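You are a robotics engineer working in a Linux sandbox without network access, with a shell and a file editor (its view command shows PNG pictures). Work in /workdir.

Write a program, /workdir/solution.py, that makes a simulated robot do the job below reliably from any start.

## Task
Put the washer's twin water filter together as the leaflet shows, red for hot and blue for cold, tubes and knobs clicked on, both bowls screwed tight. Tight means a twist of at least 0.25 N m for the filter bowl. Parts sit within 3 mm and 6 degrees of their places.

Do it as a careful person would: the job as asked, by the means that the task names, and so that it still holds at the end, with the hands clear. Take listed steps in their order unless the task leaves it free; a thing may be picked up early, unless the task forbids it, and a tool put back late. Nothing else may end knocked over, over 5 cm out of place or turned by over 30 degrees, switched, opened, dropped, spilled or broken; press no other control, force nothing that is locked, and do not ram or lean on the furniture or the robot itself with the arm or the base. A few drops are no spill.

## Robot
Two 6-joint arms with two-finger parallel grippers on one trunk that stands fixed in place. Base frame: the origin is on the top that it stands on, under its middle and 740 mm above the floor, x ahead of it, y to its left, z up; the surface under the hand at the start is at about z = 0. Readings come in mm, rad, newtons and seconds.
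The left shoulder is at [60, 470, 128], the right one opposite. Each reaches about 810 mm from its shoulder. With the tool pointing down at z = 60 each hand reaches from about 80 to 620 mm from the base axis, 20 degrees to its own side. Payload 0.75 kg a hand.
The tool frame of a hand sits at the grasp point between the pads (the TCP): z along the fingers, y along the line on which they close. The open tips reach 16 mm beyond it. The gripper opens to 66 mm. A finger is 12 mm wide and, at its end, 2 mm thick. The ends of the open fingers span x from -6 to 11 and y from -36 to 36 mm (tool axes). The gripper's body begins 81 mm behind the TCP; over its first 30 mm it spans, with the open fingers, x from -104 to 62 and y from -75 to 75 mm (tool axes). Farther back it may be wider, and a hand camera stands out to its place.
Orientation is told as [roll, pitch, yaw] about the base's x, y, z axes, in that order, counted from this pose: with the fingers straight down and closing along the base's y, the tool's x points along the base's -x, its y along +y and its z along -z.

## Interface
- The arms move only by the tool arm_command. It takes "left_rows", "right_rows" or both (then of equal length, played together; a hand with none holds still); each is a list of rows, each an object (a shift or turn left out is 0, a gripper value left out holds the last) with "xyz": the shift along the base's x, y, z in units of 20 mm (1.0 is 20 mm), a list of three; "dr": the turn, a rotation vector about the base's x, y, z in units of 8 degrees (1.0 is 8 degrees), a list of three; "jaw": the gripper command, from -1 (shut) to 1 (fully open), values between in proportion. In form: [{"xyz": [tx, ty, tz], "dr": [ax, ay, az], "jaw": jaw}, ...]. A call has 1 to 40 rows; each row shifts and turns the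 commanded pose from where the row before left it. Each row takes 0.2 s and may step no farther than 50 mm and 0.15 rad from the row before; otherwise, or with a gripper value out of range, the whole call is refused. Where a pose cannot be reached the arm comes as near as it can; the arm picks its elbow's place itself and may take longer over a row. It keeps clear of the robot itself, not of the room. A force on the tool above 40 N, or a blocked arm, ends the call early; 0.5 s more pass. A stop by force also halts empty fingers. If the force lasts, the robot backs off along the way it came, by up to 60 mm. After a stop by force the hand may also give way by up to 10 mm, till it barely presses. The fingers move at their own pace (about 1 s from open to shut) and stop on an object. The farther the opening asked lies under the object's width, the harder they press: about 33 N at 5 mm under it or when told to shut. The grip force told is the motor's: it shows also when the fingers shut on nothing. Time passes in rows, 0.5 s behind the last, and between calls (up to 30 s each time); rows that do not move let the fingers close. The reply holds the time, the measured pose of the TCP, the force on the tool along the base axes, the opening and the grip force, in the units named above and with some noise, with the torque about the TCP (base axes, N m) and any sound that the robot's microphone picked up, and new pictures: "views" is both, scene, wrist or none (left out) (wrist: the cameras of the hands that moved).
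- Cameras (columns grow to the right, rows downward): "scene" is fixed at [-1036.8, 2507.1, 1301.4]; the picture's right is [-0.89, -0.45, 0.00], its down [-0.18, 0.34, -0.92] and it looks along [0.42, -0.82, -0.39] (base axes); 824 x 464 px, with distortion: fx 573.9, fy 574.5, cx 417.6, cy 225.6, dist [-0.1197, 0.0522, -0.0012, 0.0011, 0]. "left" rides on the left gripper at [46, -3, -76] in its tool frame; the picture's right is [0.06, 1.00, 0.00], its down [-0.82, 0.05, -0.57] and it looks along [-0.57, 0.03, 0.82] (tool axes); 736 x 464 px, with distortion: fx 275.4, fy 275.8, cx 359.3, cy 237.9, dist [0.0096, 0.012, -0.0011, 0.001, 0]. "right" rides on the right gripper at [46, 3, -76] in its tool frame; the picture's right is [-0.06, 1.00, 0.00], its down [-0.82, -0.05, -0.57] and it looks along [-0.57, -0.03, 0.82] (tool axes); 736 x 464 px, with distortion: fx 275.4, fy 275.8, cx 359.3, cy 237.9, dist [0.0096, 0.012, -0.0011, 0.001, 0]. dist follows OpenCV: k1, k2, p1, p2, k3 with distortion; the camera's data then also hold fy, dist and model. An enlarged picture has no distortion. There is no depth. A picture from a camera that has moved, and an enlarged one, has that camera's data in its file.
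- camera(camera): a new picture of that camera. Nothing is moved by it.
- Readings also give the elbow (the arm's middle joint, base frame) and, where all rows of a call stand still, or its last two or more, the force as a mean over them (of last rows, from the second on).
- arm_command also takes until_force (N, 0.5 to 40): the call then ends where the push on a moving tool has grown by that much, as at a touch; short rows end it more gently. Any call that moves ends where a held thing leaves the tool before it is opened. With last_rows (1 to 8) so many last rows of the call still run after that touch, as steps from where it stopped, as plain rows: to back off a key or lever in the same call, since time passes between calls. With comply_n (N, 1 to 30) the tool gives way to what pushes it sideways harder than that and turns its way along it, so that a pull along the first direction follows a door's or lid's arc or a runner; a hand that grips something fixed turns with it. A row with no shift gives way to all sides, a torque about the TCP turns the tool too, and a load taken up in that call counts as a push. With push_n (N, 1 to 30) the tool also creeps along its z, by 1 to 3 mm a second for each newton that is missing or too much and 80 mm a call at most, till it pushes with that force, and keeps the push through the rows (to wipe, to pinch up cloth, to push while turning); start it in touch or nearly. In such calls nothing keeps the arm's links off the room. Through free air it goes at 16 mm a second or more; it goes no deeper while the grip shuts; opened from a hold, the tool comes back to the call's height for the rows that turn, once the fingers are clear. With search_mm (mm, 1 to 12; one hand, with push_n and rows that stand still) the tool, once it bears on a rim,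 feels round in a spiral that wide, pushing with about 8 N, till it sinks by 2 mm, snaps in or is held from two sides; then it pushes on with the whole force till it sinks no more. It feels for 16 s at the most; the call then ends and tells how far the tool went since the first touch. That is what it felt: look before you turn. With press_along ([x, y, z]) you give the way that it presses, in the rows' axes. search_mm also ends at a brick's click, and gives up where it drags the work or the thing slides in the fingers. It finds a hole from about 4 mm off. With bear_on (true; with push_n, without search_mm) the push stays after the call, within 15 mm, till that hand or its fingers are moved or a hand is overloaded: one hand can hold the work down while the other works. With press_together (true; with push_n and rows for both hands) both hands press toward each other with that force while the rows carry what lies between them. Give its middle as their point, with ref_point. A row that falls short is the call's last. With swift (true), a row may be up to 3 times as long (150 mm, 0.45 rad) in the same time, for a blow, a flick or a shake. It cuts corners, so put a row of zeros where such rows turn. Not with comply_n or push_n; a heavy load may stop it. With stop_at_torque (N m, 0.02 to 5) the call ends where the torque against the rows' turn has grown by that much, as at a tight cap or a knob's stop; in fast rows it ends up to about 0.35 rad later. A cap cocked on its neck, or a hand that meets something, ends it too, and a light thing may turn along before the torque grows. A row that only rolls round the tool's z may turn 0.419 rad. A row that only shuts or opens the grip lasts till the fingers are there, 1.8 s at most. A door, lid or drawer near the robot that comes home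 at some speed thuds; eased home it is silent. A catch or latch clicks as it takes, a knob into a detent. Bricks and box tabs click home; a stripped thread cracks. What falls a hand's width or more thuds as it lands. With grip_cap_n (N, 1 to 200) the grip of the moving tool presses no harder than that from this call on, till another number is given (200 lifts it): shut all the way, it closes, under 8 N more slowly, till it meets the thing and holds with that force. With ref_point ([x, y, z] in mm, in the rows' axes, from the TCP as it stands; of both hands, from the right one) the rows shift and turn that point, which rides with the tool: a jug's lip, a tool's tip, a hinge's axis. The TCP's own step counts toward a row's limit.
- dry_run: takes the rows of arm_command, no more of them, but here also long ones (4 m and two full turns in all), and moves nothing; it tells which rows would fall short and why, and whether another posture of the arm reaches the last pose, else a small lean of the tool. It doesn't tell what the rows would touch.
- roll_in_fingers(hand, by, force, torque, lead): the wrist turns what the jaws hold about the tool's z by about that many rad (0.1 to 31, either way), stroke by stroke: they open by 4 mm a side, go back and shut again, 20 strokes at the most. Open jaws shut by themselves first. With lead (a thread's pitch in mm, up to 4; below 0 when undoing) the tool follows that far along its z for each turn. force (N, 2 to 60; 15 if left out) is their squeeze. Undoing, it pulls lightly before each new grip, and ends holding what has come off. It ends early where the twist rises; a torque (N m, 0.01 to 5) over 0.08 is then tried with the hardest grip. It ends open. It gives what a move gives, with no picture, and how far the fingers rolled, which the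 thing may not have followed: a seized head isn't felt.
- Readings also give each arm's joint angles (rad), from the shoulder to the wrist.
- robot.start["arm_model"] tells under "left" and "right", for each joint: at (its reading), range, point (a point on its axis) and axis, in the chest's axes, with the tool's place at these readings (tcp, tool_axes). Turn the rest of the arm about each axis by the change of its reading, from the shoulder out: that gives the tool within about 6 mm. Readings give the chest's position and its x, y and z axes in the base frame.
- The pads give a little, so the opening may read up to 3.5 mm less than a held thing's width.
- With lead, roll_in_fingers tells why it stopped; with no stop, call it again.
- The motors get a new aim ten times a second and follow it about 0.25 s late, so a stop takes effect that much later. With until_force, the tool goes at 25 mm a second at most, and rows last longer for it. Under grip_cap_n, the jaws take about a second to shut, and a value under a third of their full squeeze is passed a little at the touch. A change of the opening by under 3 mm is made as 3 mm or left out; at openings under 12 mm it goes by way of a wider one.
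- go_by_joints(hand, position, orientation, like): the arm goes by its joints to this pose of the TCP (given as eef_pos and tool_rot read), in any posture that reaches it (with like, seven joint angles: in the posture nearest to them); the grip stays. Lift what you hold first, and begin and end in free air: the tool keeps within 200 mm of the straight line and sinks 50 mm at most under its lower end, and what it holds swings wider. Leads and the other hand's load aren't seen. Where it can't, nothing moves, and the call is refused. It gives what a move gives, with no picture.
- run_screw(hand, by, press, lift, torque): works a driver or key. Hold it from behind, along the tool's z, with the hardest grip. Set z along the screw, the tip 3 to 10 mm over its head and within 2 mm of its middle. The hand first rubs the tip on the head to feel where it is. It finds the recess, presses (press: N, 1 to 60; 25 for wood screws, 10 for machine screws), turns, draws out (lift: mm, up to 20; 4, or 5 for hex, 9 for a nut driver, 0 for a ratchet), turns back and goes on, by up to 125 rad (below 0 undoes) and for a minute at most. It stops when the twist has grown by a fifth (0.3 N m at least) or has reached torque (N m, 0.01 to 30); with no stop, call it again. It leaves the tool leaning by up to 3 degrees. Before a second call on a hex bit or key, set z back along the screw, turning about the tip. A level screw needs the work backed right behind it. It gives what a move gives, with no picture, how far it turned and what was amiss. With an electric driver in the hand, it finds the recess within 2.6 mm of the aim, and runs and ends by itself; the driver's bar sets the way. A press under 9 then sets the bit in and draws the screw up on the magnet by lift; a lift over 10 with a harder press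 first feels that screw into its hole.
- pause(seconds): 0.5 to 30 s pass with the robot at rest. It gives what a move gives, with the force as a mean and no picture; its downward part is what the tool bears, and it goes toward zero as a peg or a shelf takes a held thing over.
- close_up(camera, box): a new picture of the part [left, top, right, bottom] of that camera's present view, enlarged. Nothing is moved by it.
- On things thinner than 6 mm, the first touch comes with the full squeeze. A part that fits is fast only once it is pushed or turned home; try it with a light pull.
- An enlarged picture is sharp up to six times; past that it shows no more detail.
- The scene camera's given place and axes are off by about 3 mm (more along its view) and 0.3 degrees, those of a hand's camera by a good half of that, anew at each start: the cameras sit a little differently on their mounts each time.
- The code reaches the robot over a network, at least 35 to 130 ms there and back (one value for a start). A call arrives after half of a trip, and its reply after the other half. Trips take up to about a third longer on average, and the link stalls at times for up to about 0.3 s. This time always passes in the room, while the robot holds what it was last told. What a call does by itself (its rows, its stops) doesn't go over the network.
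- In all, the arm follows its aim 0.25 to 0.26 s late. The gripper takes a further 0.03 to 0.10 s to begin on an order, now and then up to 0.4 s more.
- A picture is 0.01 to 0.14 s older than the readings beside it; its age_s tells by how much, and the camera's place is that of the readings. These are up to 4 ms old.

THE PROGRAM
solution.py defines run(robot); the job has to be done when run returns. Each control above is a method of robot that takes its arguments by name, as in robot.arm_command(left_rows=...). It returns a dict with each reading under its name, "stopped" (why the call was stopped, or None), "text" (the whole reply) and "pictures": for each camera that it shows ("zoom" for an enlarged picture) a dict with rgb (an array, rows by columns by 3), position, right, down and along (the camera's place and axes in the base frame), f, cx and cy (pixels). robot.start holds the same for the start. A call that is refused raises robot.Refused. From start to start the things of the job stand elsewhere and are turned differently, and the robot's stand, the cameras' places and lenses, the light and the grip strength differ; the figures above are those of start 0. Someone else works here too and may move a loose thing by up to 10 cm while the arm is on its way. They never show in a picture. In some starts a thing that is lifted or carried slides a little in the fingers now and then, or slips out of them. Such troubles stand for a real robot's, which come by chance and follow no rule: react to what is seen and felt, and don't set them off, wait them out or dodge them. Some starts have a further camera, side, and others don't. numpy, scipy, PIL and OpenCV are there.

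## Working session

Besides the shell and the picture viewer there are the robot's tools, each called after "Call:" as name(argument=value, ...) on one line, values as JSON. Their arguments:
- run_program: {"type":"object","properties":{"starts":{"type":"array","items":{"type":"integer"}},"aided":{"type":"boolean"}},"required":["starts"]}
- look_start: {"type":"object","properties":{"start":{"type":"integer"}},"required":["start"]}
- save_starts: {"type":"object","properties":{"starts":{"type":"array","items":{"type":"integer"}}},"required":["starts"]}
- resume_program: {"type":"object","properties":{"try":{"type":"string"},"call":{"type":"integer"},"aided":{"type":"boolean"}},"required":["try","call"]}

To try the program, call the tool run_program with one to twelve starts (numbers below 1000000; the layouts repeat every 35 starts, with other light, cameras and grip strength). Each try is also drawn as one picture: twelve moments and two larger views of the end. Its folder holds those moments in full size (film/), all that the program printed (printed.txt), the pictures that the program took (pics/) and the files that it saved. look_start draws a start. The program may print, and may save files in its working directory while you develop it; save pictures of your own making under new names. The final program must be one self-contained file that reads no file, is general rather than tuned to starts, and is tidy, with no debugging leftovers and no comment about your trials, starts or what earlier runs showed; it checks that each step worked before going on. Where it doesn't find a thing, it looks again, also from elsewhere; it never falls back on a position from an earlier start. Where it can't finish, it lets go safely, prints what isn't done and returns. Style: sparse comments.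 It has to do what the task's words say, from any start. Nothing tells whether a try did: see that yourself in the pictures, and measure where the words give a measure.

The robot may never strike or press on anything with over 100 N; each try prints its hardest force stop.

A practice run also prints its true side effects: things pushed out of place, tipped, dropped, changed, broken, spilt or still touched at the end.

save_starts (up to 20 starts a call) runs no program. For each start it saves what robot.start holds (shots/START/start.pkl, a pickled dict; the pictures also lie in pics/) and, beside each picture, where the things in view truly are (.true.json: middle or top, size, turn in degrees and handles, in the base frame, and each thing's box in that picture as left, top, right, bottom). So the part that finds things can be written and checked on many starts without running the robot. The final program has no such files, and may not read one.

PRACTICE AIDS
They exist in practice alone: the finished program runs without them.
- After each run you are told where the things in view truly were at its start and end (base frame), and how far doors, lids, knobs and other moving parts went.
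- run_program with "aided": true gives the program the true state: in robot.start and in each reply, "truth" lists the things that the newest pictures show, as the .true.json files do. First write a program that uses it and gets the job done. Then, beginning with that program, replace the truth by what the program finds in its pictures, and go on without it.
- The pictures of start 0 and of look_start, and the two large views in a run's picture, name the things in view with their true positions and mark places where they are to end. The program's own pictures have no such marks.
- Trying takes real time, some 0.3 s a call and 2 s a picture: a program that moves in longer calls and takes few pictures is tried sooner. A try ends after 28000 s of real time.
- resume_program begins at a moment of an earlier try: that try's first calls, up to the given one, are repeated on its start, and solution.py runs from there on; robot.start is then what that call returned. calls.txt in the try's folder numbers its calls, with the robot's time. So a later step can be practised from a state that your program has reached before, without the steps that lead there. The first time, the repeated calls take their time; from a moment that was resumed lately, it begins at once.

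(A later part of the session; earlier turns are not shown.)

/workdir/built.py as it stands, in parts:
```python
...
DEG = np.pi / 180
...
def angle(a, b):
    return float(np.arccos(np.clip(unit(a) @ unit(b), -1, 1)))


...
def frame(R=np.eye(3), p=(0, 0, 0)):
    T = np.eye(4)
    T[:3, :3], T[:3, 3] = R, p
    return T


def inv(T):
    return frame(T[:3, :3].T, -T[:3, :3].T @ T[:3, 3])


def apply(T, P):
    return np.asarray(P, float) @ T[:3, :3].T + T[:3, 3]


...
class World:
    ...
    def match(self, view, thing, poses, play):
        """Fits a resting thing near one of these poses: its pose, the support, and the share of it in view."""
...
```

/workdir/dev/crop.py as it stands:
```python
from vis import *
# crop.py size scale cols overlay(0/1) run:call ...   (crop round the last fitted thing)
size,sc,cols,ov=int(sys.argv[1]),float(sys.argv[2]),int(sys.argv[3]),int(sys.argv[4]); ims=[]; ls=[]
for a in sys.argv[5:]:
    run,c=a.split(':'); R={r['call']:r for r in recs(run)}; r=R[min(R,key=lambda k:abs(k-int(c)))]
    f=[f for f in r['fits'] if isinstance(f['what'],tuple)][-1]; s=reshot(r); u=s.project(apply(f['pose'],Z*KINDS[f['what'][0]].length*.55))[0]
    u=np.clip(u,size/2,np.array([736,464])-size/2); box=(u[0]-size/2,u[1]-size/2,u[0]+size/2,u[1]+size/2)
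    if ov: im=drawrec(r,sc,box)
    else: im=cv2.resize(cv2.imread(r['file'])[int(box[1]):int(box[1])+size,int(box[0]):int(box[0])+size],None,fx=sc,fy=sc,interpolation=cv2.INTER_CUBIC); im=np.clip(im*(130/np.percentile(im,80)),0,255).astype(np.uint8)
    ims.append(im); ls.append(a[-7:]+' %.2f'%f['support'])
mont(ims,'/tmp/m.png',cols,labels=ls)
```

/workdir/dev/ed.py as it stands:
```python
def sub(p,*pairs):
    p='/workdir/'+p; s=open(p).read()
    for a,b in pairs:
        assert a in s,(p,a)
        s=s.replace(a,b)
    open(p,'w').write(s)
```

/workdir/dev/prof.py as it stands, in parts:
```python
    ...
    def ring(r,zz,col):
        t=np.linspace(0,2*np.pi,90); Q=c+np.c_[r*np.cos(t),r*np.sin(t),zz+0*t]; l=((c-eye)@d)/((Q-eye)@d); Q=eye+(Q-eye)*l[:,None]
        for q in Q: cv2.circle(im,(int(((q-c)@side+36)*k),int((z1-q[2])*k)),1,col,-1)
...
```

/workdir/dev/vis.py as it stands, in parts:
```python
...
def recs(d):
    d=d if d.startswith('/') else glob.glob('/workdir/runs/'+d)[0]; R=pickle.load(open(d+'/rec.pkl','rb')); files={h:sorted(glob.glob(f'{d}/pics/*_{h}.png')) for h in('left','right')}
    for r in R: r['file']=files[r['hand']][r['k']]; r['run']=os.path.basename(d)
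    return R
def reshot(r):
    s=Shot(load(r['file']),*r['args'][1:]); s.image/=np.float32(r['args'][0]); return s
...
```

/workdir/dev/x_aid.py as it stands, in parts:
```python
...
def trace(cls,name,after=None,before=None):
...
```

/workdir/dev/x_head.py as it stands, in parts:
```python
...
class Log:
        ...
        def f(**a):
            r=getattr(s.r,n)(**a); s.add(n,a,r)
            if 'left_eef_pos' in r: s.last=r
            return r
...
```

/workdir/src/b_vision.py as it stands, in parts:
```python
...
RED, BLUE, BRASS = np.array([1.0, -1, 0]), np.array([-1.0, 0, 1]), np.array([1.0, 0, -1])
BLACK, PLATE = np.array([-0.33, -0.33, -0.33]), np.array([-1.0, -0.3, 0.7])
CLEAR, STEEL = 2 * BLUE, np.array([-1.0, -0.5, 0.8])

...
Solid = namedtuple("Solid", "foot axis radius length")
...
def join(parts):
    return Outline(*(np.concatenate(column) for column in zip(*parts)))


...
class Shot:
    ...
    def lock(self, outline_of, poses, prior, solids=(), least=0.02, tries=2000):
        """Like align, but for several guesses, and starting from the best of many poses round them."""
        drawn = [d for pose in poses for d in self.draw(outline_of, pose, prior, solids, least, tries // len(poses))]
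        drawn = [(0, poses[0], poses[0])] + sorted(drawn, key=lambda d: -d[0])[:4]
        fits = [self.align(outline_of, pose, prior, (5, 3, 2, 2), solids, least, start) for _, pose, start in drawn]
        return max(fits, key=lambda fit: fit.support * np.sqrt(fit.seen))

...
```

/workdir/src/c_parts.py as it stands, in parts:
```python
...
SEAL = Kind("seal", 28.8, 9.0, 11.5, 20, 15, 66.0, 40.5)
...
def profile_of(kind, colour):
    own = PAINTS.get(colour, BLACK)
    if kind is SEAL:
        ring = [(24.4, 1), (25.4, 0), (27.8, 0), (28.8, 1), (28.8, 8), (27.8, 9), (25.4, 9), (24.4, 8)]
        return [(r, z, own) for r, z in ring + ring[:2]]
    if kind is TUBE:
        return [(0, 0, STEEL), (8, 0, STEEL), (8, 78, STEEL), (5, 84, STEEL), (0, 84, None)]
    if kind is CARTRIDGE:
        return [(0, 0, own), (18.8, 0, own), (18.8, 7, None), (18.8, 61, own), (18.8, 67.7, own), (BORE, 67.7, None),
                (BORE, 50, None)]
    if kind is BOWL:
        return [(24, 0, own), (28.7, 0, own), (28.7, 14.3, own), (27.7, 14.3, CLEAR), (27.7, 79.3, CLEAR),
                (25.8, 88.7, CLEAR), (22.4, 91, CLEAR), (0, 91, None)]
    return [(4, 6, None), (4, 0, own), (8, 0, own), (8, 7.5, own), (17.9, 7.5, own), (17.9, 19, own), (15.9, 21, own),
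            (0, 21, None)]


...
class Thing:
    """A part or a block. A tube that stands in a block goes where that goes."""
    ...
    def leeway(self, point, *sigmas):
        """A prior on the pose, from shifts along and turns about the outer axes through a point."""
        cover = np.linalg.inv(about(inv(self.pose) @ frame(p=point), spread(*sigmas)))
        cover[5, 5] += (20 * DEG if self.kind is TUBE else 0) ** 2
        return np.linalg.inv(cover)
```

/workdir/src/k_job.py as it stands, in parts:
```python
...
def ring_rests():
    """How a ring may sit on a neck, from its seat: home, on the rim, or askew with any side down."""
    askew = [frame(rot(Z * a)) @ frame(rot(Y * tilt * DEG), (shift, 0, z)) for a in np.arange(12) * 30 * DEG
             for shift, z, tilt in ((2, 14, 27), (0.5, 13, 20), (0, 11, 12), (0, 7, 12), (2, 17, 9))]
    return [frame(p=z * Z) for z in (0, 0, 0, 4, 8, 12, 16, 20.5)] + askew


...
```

View /tmp/m.png

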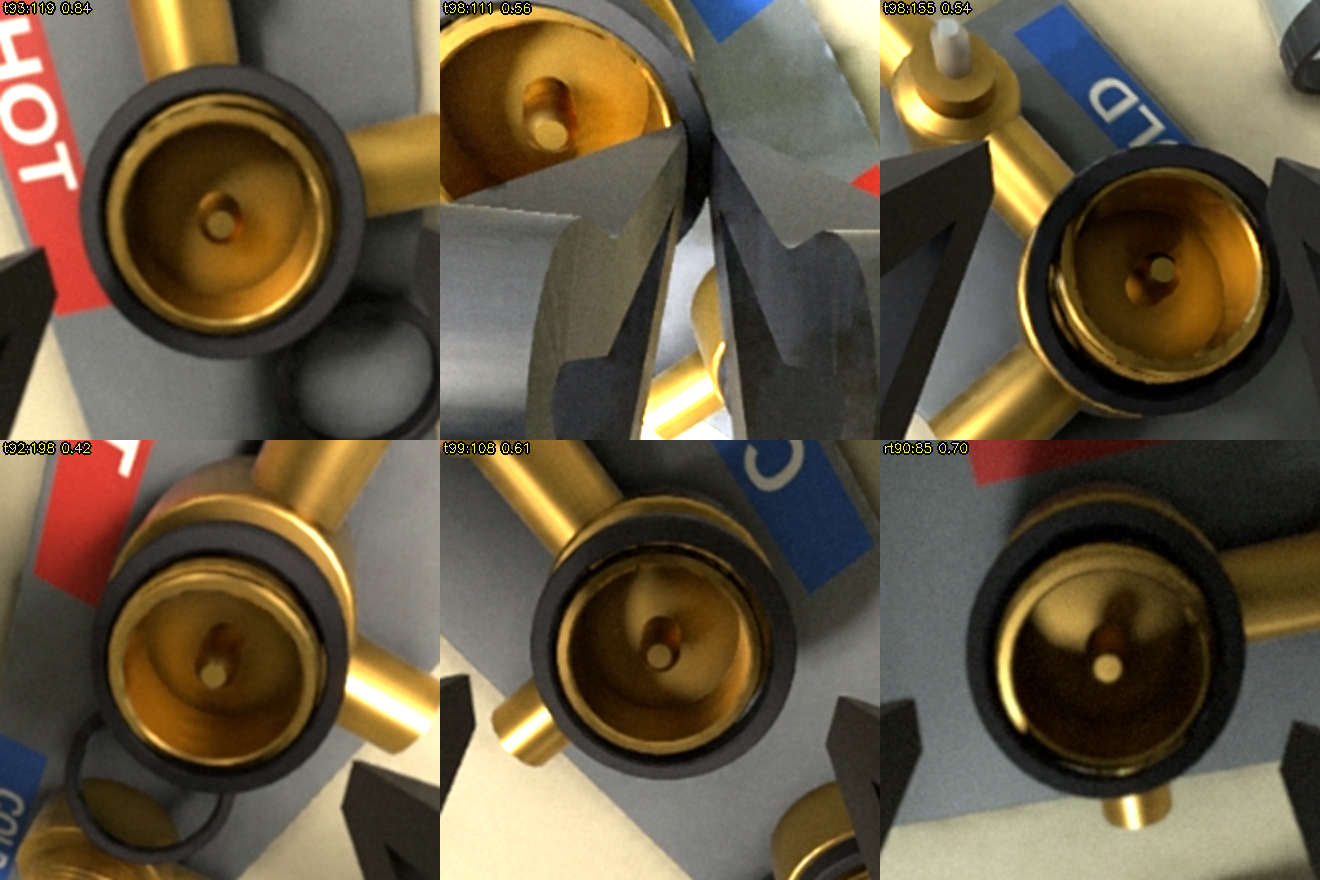

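```bash
cd /workdir/dev; sed -i "s/R={r\['call'\]:r for r in recs(run)}; r=R/R={r['call']:r for r in recs(run) if any(isinstance(f['what'],tuple) for f in r['fits'])}; r=R/" crop.py; grep " inspect" ../runs/027_start9[28]/trace.txt | cut -c1-70; python3 crop.py 170 2 4 1 027_start93:105 027_start90:76 027_start90:133 027_start90:755 027_start92:84 027_start92:133 027_start98:75 027_start83:100
```

```text
../runs/027_start92/trace.txt: inspect #94 seal 0.58/93 high -0.0 R[-5
../runs/027_start92/trace.txt: inspect #130 seal 0.50/91 high -0.2 R[5
../runs/027_start98/trace.txt: inspect #83 seal 0.59/109 high 0.2 R[-5
../runs/027_start98/trace.txt: inspect #122 seal 0.57/108 high -0.2 R[
```

View /tmp/m.png

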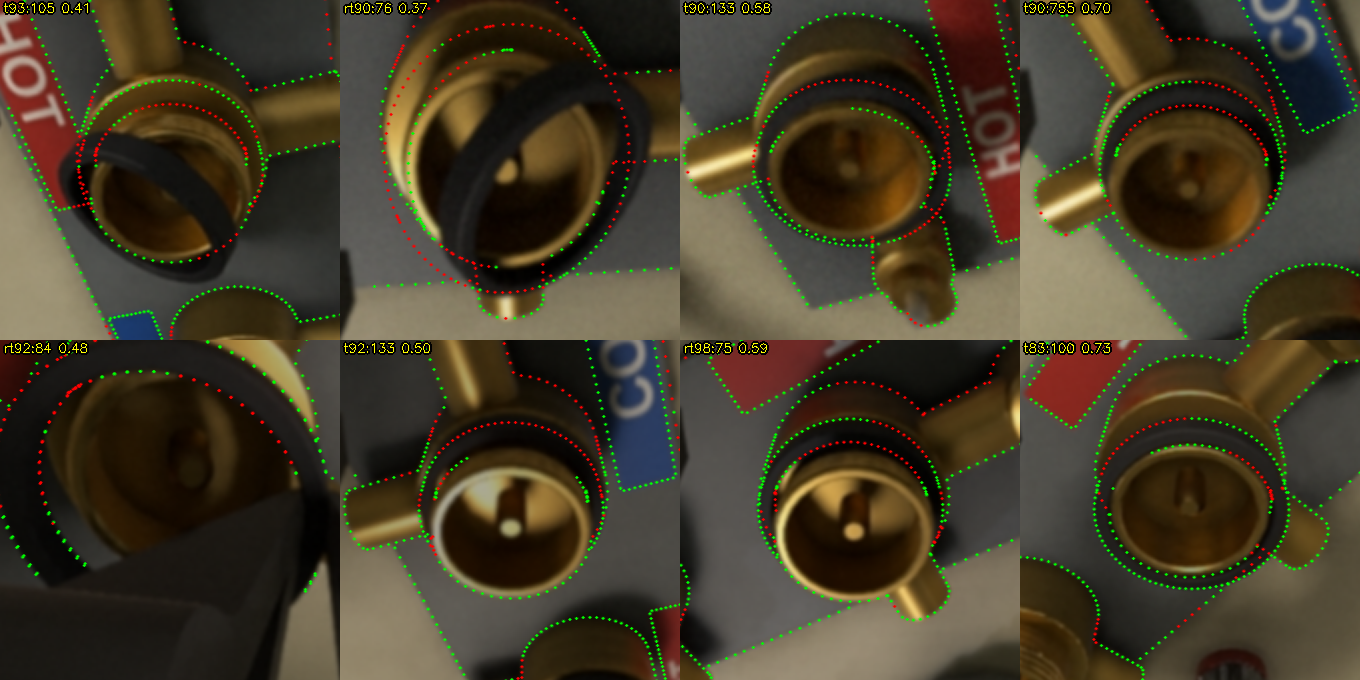

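```bash
cd /workdir && python3 - <<'E'
import sys; sys.path.insert(0,'dev')
from ed import sub
sub('src/b_vision.py',("CLEAR, STEEL = 2 * BLUE, np.array([-1.0, -0.5, 0.8])","CLEAR, STEEL, RUBBER = 2 * BLUE, np.array([-1.0, -0.5, 0.8]), BLACK + 0.8 * BLUE"))
sub('src/c_parts.py',("return [(r, z, own) for r, z in ring + ring[:2]]","return [(r, z, RUBBER) for r, z in ring + ring[:2]]"))
sub('src/k_job.py',("((2, 14, 27),","((9, 16, 35), (2, 14, 27),"))
E
cd dev; cat > t21.py <<'E'
from vis import *
import re,vis
for k in eval(sys.argv[1]):
  vis.RUBBER=BLACK+k*BLUE; print(k); o=[]
  for d in sorted(sum((glob.glob('/workdir/runs/'+a) for a in sys.argv[2:]),[])):
    R={r['call']:r for r in recs(d)}; n=0
    for l in open(d+'/trace.txt'):
        m=re.match(r' inspect #(\d+) seal .*R\[(.*)\]/(\d+)',l)
        if not m: continue
        n+=1
        if n>4 and n%7: continue
        r=R[int(m[1])]; f=r['fits'][-1]; s=reshot(r); sol=[Solid(*x) for x in f['solids']]; th=Thing(SEAL,None,frame())
        fit=s.lock(th.outline,[f['start']@x for x in ring_rests()],th.leeway(th.centre,1.5,1.5,2,3,3,1),sol,tries=20000)
        T=inv(f['start'])@fit.pose; tz=float(m[2].split()[2])
        o.append('%.0f/%s>%.0f/%.0f(%.2f)%s'%(tz,m[3],40.5+apply(T,4.5*Z)[2],angle(T[:3,2],Z)/DEG,fit.support,'*'+d[-2:]+'#'+m[1] if abs(40.5+apply(T,4.5*Z)[2]-tz)>2.5 else ''))
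  print(' '.join(o))
E
time python3 t21.py '(0.5,0.8,1.2)' '027*'
```

```text
0.5
59/6>60/6(0.78) 56/1>57/2(0.85) 55/0>57/2(0.91) 55/0>57/2(0.89) 55/0>56/2(0.90) 54/0>55/1(0.93) 53/1>54/1(0.98) 51/0>50/2(0.78) 50/1>50/3(0.79) 59/37>60/37(0.62) 57/13>58/9(0.61) 54/4>55/1(0.60) 53/2>50/5(0.63)*90#133 53/1>55/3(0.78) 53/1>53/2(0.50) 52/0>53/0(0.99) 51/0>51/2(0.60) 45/0>45/1(0.61) 45/0>45/1(0.69) 58/23>59/24(0.71) 60/34>60/34(0.72) 55/10>56/11(0.54) 45/0>45/0(0.71) 45/0>45/2(0.69) 45/0>45/1(0.62) 45/0>46/2(0.72) 45/0>45/2(0.76)
0.8
59/6>60/7(0.81) 56/1>57/2(0.85) 55/0>57/2(0.94) 55/0>56/2(0.92) 55/0>56/2(0.94) 54/0>54/1(0.95) 53/1>53/1(0.97) 51/0>50/3(0.80) 50/1>50/3(0.79) 59/37>60/37(0.64) 57/13>58/9(0.65) 54/4>55/1(0.61) 53/2>52/3(0.62) 53/1>55/3(0.80) 53/1>54/7(0.56) 52/0>52/1(0.99) 51/0>51/2(0.60) 45/0>45/1(0.61) 45/0>45/1(0.69) 58/23>59/24(0.73) 60/34>60/34(0.73) 55/10>55/12(0.54) 45/0>45/0(0.74) 45/0>45/2(0.68) 45/0>45/1(0.66) 45/0>46/2(0.71) 45/0>45/2(0.72)
1.2
59/6>60/7(0.79) 56/1>57/2(0.85) 55/0>56/2(0.92) 55/0>56/2(0.93) 55/0>56/2(0.94) 54/0>54/2(0.96) 53/1>53/1(0.97) 51/0>51/3(0.77) 50/1>50/3(0.77) 59/37>60/37(0.68) 57/13>58/9(0.66) 54/4>54/0(0.60) 53/2>52/3(0.59) 53/1>55/2(0.85) 53/1>52/3(0.49) 52/0>52/1(0.98) 51/0>51/2(0.57) 45/0>45/1(0.62) 45/0>45/2(0.68) 58/23>59/24(0.73) 60/34>60/34(0.73) 55/10>55/11(0.57) 45/0>45/0(0.73) 45/0>45/2(0.73) 45/0>45/1(0.67) 45/0>46/2(0.69) 45/0>45/2(0.74)
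real	0m39.111s
user	0m39.215s
sys	0m0.072s
```

```bash
cd /workdir && ls && wc -l src/*.py && cat mk.sh && cat src/k_job.py
```

```text
__pycache__
backup
built.py
dev
mk.sh
pics
runs
shots
solution.py
src
start0
truth_tab.py
  100 src/a_head.py
  292 src/b_vision.py
  101 src/c_parts.py
  104 src/c_search.py
  100 src/d_arm.py
  198 src/e_hand.py
  113 src/f_space.py
  134 src/f_world.py
  129 src/g_bench.py
  155 src/h_plan.py
  430 src/k_job.py
 1856 total
#!/bin/bash
cd /workdir; if [ -n "$1" ]; then cat src/[a-z]_*.py dev/x_head.py dev/x_aid.py dev/$1.py > solution.py; else cat src/[a-z]_*.py > solution.py; fi; python3 -m py_compile solution.py && wc -l solution.py


class Handling:
    """Taking parts up, carrying them and setting them down."""

    def __init__(self, robot):
        self.bench = Bench(robot)
        self.planner, self.focus = Planner(self.bench), np.zeros(3)

    def reach_for(self, hand, thing, grip):
        """Brings the open hand to just short of a thing, measuring it on the way."""
        bench = self.bench
        bench.park(bench.other(hand))
        bench.travel(hand, backed(thing.pose @ grip, 75))
        view, _ = bench.look(hand)
        bench.update([view], [])
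        if thing not in bench.loose or not bench.sight(view, thing):
            raise Trouble(f"the {thing} is not where it was")
        if bench.space(hand, thing).along(approach(thing.pose @ grip), 0.08) < -1:
            raise Trouble(f"no room round the {thing}")
        for _ in range(3):
            hand.slide(backed(thing.pose @ grip, 30), 12)
            if not bench.sight(bench.look(hand)[0], thing):
                raise Trouble(f"the {thing} is not where it was")
            if norm((inv(thing.pose @ grip) @ hand.pose)[:2, 3]) < 3:
                break

    def pick(self, hand, thing, grip):
        self.focus = thing.centre
        self.reach_for(hand, thing, grip)
        if thing.kind is SEAL:
            hand.jaws(26)
        hand.slide(backed(thing.pose @ grip, 10), 10)
        hand.slide(thing.pose @ grip, 5)
        hand.ease(thing.pose @ grip, PINCH, 0.9 if thing.kind is SEAL else 1.8, 4)
        hand.jaws(0, grip_cap_n=thing.kind.squeeze)
        lift = 45 if thing.centre[2] < 60 else thing.kind.entry + 25 - thing.pose[2, 3]
        self.bench.take_away(thing)
        thing.pose, hand.load = inv(grip), thing
        if not hand.holds():
            self.let_go(hand)
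            raise Trouble(f"the {thing} is not in the fingers")
        hand.rise(lift)

    @staticmethod
    def let_go(hand):
        thing, hand.load = hand.load, None
        thing.pose = hand.pose @ thing.pose
        hand.jaws(14 if thing.kind is SEAL else 66, grip_cap_n=200)
        return thing

    def set_down(self, hand, place):
        bench, thing = self.bench, hand.load
        self.focus = place[:3, 3]
        bench.travel(hand, shifted(place @ inv(thing.pose), 45 * Z))
        known = hand.sight_load(hand.shoot())
        hand.slide(shifted(place @ inv(thing.pose), (8 if known else 30) * Z), 10)
        hand.press(3, 8 if known else 16)
        bench.loose.append(self.let_go(hand))
        hand.slide(backed(hand.pose, 30), 10)
        hand.jaws(66)
        stands = bench.sight(bench.look(hand)[0], thing)
        hand.slide(backed(hand.pose, 45))
        if not stands:
            raise Trouble(f"the {thing} has not stayed where it was put")

    def over(self, hand, seat, height):
        """The tool's pose that puts the held part's foot at that height over its seat."""
        return self.bench.manifold @ shifted(seat, Z * (height - seat[2, 3])) @ inv(hand.load.pose)

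    def foot(self, hand, seat):
        """Looks where the held part's foot is: its shift from the seat's axis and its height."""
        before = apply(self.bench.manifold, seat[:3, 3])
        view, seen = self.bench.look(hand)
        if not hand.sight_load(view.shot, True):
            raise Trouble(f"the {hand.load} has slipped")
        self.focus = apply(self.bench.manifold, seat[:3, 3])
        if not seen or norm(self.focus - before) > 20:
            raise Trouble("the manifold is not where it was")
        return (hand.pose @ hand.load.pose)[:3, 3] - flat(self.focus)

    def steer(self, hand, seat, height, within, tries=8):
        hand.ease(self.over(hand, seat, height), hand.load.pose[:3, 3], within, tries)

    def line_up(self, hand, seat, height, within):
        for _ in range(4):
            self.steer(hand, seat, height, 0.7 * within)
            if norm((self.foot(hand, seat) - height * Z) * [1, 1, 0.5]) < within:
                break

    def bring(self, hand, seat):
        """Carries the held part to just over its seat, with a look from higher up on the way."""
        entry = hand.load.kind.entry
        home = unit(flat(hand.arm.shoulder - self.over(hand, seat, entry)[:3, 3]))
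        for stops in (grid((0, 20, 40), (max(150, entry + 32), entry + 32)), grid((0, 5, 10), [entry + 10])):
            poses = [shifted(self.over(hand, seat, height), nearer * home) for nearer, height in stops]
            self.bench.travel(hand, next((T for T in poses if hand.arm.solve(T, -0.05) is not None), poses[-1]))
            self.foot(hand, seat)

    def lower(self, hand, seat, below):
        """Lets the held part down till its foot is below that height, feeling round where it catches."""
        for force, options in ((4, {}), (8, {"search_mm": 2.5}), (8, {"search_mm": 4})):
            hand.press(force, 8, **options)
            if (height := self.foot(hand, seat)[2]) < below:
                return height
        raise Trouble(f"the {hand.load} does not go down")


class Placing(Handling):
    """Putting each kind of part on the manifold."""

    def put_seal(self, hand, seat):
        """Hooks the ring's far side over the neck, draws it back against it and lets the near side down."""
        far = unit(flat(seat[:3, 2]))
        for pull in (2, 3.5, 1):
            self.line_up(hand, shifted(seat, 3.5 * far), 70, 1.4)
            self.steer(hand, shifted(seat, 3.5 * far), 62, 1, 5)
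            self.bench.look(hand)
            self.steer(hand, shifted(seat, -pull * far), 62, 0.8, 5)
            self.steer(hand, shifted(seat, -pull * far), 58, 0.8, 2)
            self.steer(hand, shifted(seat, -pull * far), 53.5, 1, 3)
            self.bench.look(hand)
            if (hand.pose @ hand.load.pose)[2, 3] < 55.3:
                return
            hand.rise(18)
        raise Trouble("the seal does not go down")

    def put_clicking(self, hand, seat):
        kind = hand.load.kind
        self.line_up(hand, seat, kind.entry + 2.5, 1.2)
        hand.slide(self.over(hand, seat, kind.entry - 4.5), 2)
        self.lower(hand, seat, kind.seat + 6)
        for force in (15, 24):
            if not hand.clicked:
                hand.press(force, 8)

    def put_cartridge(self, hand, seat):
        self.line_up(hand, seat, 128, 1.2)
        hand.slide(self.over(hand, seat, 120), 2)
        if self.lower(hand, seat, 115) > 66:
            self.line_up(hand, seat, 65, 1.2)
        hand.slide(self.over(hand, seat, min(54, (hand.pose @ hand.load.pose)[2, 3])), 2)
        self.lower(hand, seat, 58)

    def put_bowl(self, hand, seat):
        self.line_up(hand, seat, 113, 2)
        self.line_up(hand, seat, 67, 0.9)
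        hand.press(4, 10)
        hand.roll(self.sweep(hand, None)[1] - hand.q[5], 0.25, stop_at_torque=0.25, push_n=3)

    def sweep(self, hand, without):
        """The widest range of the last joint, round its present angle, that the open hand has room for."""
        space, q = self.bench.space(hand, without), hand.q
        ends = []
        for way in (-1, 1):
            end = q[5]
            while way * end < 2.6 and space.gap(np.r_[q[:5], end + way * 0.3], True) > 6:
                end += way * 0.1
            ends.append(end)
        return ends

    def place(self, hand, seat, step):
        """Leaves the held part on its seat. Gives the hand's upright attitude there, in the manifold's frame."""
        kind, hand.clicked = hand.load.kind, False
        self.bring(hand, seat)
        put = {SEAL: self.put_seal, CARTRIDGE: self.put_cartridge, BOWL: self.put_bowl}.get(kind, self.put_clicking)
        try:
            put(hand, seat)
        except Trouble:
            if not (hand.clicked and kind in (TUBE, KNOB)):
                raise
        upright = turn_onto(self.let_go(hand).axis, Z)
        self.bench.fitted.append(step)
        return self.bench.manifold[:3, :3].T @ upright @ hand.pose[:3, :3]


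def ring_rests():
    """How a ring may sit on a neck, from its seat: home, on the rim, or askew with any side down."""
    askew = [frame(rot(Z * a)) @ frame(rot(Y * tilt * DEG), (shift, 0, z)) for a in np.arange(12) * 30 * DEG
             for shift, z, tilt in ((9, 16, 35), (2, 14, 27), (0.5, 13, 20), (0, 11, 12), (0, 7, 12), (2, 17, 9))]
    return [frame(p=z * Z) for z in (0, 0, 0, 4, 8, 12, 16, 20.5)] + askew


class Finish:
    """Checks a part that a hand has left on its seat, and works it home with the empty hand."""

    def __init__(self, job, hand, attitude, step):
        self.job, self.bench, self.hand, self.attitude, self.step = job, job.bench, hand, attitude, step
        self.kind, self.axis = step[0], flat(seat_of(*step)[:3, 3])
        self.top = max(self.kind.seat + self.kind.length, NECK_TOP + 12)

    def tips_at(self, height, aside=(0, 0, 0)):
        """The tool's pose with the fingertips at that height over the seat."""
        tips = TIPS * [self.kind is not BOWL, 1, 1]
        return self.bench.manifold @ frame(self.attitude, self.axis + aside + height * Z) @ frame(p=-tips)

    def keep_roll(self):
        R = self.hand.pose[:3, :3]
        self.attitude = self.bench.manifold[:3, :3].T @ turn_onto(R[:, 2], -Z) @ R

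    def hover(self):
        """Brings the open hand over the part."""
        hand, goal = self.hand, self.tips_at(self.top + 30)
        if norm((goal - hand.pose)[:2, 3]) > 70:
            self.bench.park(self.bench.other(hand))
            self.bench.travel(hand, goal)
            self.bench.look(hand)
        hand.rise(goal[2, 3] - hand.pose[2, 3])
        hand.jaws(66)
        hand.slide(self.tips_at(self.top + 30), 12)

    def centre(self, height, within, aside=(0, 0, 0)):
        for _ in range(4):
            self.hand.ease(self.tips_at(height, aside), TIPS, 0.7 * within)
            self.bench.look(self.hand)
            if norm((apply(self.tips_at(height, aside), TIPS) - apply(self.hand.pose, TIPS)) * [1, 1, 0.5]) < within:
                break

    def inspect(self):
        """The part as seen on its seat, and how far it stands over its place; None where it is not there."""
        bench, kind = self.bench, self.kind
        self.hover()
        aslant = [self.tips_at(self.top + 30, far * self.attitude[:, 0]) for far in (50, 35, 20)]
        for T in [self.tips_at(92)] if kind is TUBE else [T for T in aslant if bench.space(self.hand).along([T]) > 8][:1]:
            self.hand.slide(T, 12)
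        view, _ = bench.look(self.hand)
        seat = bench.manifold @ seat_of(*self.step)
        thing, tilt = Thing(*part_for(*self.step), seat), 3 if kind is SEAL else 2
        rests = ring_rests() if kind is SEAL else [frame(p=z * Z) for z in ((0,) if kind is TUBE else (0, 5, 10, 15))]
        fit = view.shot.lock(thing.outline, [inv(view.camera) @ seat @ rest for rest in rests],
                             thing.leeway(thing.centre, 1.5, 1.5, 2, tilt, tilt, 1), bench.hiding(view, self.step),
                             tries=20000 if kind is SEAL else 6000)
        thing.move(view.camera @ fit.pose)
        bench.fit = fit
        return (thing, thing.centre[2] - kind.seat - kind.length / 2) if fit.support > 0.35 else (None, np.inf)

    def push_home(self, thing):
        opening, force = {SEAL: (50, 3), CARTRIDGE: (26, 8)}.get(self.kind, (0, 30))
        self.hand.jaws(opening)
        self.centre(max(thing.pose[2, 3] + self.kind.length + 6, 75), 1.1)
        for height in (69, 64, 59) if self.kind is SEAL else ():
            self.hand.ease(self.tips_at(height), TIPS, 0.9, 3)
        self.hand.press(force, 12)

    def settle_seal(self, ring):
        """Pushes a ring down by its high side. One that rides on the rim is taken up again; True then."""
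        hand, pose = self.hand, inv(self.bench.manifold) @ ring.pose
        side = -flat(pose[:3, 2]) if pose[2, 2] < 0.997 else self.attitude[:, 1]
        turn = np.arctan(np.cross(self.attitude[:, 1], side)[2] / (self.attitude[:, 1] @ side + 1e-9))
        turn += np.pi * np.sign(hand.q[5] - turn) * (abs(hand.q[5] - turn) > 2.6)
        hand.roll(-turn, 0.4)
        self.keep_roll()
        foot = pose[:3, 3] + SEAL_WALL * unit(side - (side @ pose[:3, 2]) * pose[:3, 2])
        if foot[2] < NECK_TOP - 1.5:
            self.push_home(ring)
            return False
        tips = foot + 5 * pose[:3, 2] - self.axis
        hand.jaws(22)
        self.centre(tips[2] + 10, 1.5, flat(tips))
        hand.ease(self.tips_at(tips[2], flat(tips)), TIPS, 0.9, 5)
        hand.jaws(0, grip_cap_n=SEAL.squeeze)
        ring.pose = frame(DOWN, TIPS + [0, -SEAL_WALL * np.sign(self.attitude[:, 1] @ side), 5])
        hand.load = ring if hand.opening > 1.5 else None
        if hand.load:
            self.bench.fitted.remove(self.step)
            hand.rise(70)
        return bool(hand.load)

    def tighten(self):
        """Turns on in small steps; True once the bowl holds against them."""
        for _ in range(10):
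            self.hand.roll(0.05, 0.06)
            if self.hand.torque[2] > 0.45:
                return True
        return False

    def grip_bowl(self, angle):
        """Turns the open hand till its last joint is at that angle, and grips the bowl."""
        self.hand.roll(angle - self.hand.q[5], 0.4)
        self.keep_roll()
        self.centre(118, 1.6)
        self.hand.jaws(0, grip_cap_n=22)

    def screw(self):
        """Turns the bowl stroke by stroke. Gives how far, and whether it came tight."""
        hand, turned, tight = self.hand, 0.0, False
        if norm((self.tips_at(110) - hand.pose)[:3, 3]) > 25:
            self.hover()
            hand.slide(self.tips_at(118), 8)
        low, high = self.job.sweep(hand, self.step)
        for _ in range(40):
            self.grip_bowl(low)
            stopped = hand.roll(high - hand.q[5], 0.25, stop_at_torque=0.25)["stopped"]
            turned += hand.q[5] - low
            tight = bool(stopped or hand.torque[2] > 0.25) and self.tighten()
            hand.jaws(66, grip_cap_n=200)
            self.keep_roll()
            if tight or turned > 45:
                break
        return turned, tight

    def unscrew(self, by):
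        hand = self.hand
        hand.slide(self.tips_at(118), 8)
        low, high = self.job.sweep(hand, self.step)
        for _ in range(int(by / max(high - low, 0.5)) + 1):
            self.grip_bowl(high)
            hand.roll(low - hand.q[5], 0.25)
            hand.jaws(66, grip_cap_n=200)
            self.keep_roll()

    def check(self):
        """True once the part is home. A part that is not on its seat, or cannot be brought home, is loose again."""
        kind, hand, fast = self.kind, self.hand, True
        if kind is BOWL:
            turned, fast = self.screw()
        for tries_left in (3, 2, 1, 0):
            thing, high = self.inspect()
            if hand.clicked if kind in (TUBE, KNOB) else fast and high < 3:
                self.hover()
                return True
            if not thing or kind is BOWL or not tries_left:
                break
            if kind is not SEAL:
                self.push_home(thing)
            elif self.settle_seal(thing):
                return False
        if kind is BOWL and thing and fast:
            self.unscrew(turned + 6)
            thing, _ = self.inspect()
        if not (thing and kind is SEAL):
            self.bench.fitted.remove(self.step)
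            self.bench.loose += [thing] if thing else []
        raise Trouble(f"the {kind.name} is not home")


class Job(Placing):
    def __init__(self, robot):
        super().__init__(robot)
        self.finish = None

    def prepare(self):
        bench = self.bench
        for hand in bench.hands:
            bench.park(hand)
        for hand in bench.hands:
            for T in bench.lookouts(hand, VIEWS):
                bench.travel(hand, T)
                if hand.measure_mount():
                    break
            bench.park(hand)
        bench.survey(VIEWS)
        if bench.missing([]):
            bench.survey(MORE_VIEWS)

    def find(self, kind, colour):
        """The loose things that could serve for a step, the handiest first."""
        bench = self.bench
        for look in (lambda: None, lambda: bench.look_over(self.focus), lambda: bench.survey(VIEWS),
                     lambda: bench.survey(MORE_VIEWS)):
            look()
            if bench.found_manifold and part_for(kind, colour) not in bench.missing(bench.held):
                break
        here, there = (apply(bench.manifold, s * SIDES[colour] * HEAD * X) for s in (1, -1))
        return sorted((thing for thing in bench.loose if (thing.kind, thing.colour) == part_for(kind, colour)),
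                      key=lambda thing: norm(thing.centre - here) - norm(thing.centre - there))

    def attempt(self, kind, colour):
        """Brings a part one move further; True once it is fitted."""
        bench = self.bench
        if (kind, colour) not in bench.fitted:
            if not bench.held:
                plans = (self.planner.fetch(thing, colour) for thing in self.find(kind, colour))
                plan = next(filter(None, plans), None)
                if plan is None:
                    raise Trouble(f"no {kind.name} within reach")
                self.pick(plan.hand, plan.thing, plan.grip)
            hand = bench.holder
            plan = self.planner.carry(hand, colour, hand.sight_load(hand.shoot()))
            if not plan.final:
                self.set_down(hand, plan.place)
                return False
            self.finish = Finish(self, hand, self.place(hand, plan.place, (kind, colour)), (kind, colour))
        return self.finish.check()

    def recover(self):
        """Gets the hands clear and looks at the place of the trouble."""
        for hand in self.bench.hands:
            hand.rest()
            if hand.load and not hand.holds():
                self.focus, hand.load = hand.pose[:3, 3], None
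            if not hand.load and hand.opening > 30:
                hand.jaws(66, grip_cap_n=200)
            hand.rise(150 - (hand.pose @ hand.load.pose)[2, 3] if hand.load else min(70, 200 - hand.pose[2, 3]))
            if not hand.load:
                hand.jaws(66, grip_cap_n=200)
        self.bench.look_over(self.focus)

    def persist(self, action, tries):
        """Repeats an action till it gives True. Gives None then, else what stood in the way."""
        trouble = Trouble("it does not get there")
        for _ in range(tries):
            try:
                if action():
                    return None
            except Trouble as error:
                trouble = error
                with contextlib.suppress(Trouble):
                    self.recover()
        return trouble

    def withdraw(self):
        if hand := self.bench.holder:
            self.set_down(hand, self.planner.carry(hand, "red", False).place)
        for hand in self.bench.hands:
            self.bench.park(hand)
        return True

    def work(self):
        with contextlib.suppress(Trouble):
            self.prepare()
        for k, step in enumerate(STEPS):
            if trouble := self.persist(functools.partial(self.attempt, *step), 10):
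                print(f"Stopped: {trouble}. Not done:", ", ".join(f"{kind.name} ({side})" for kind, side in STEPS[k:]))
                break
        self.persist(self.withdraw, 3)


def run(robot):
    Job(robot).work()
```

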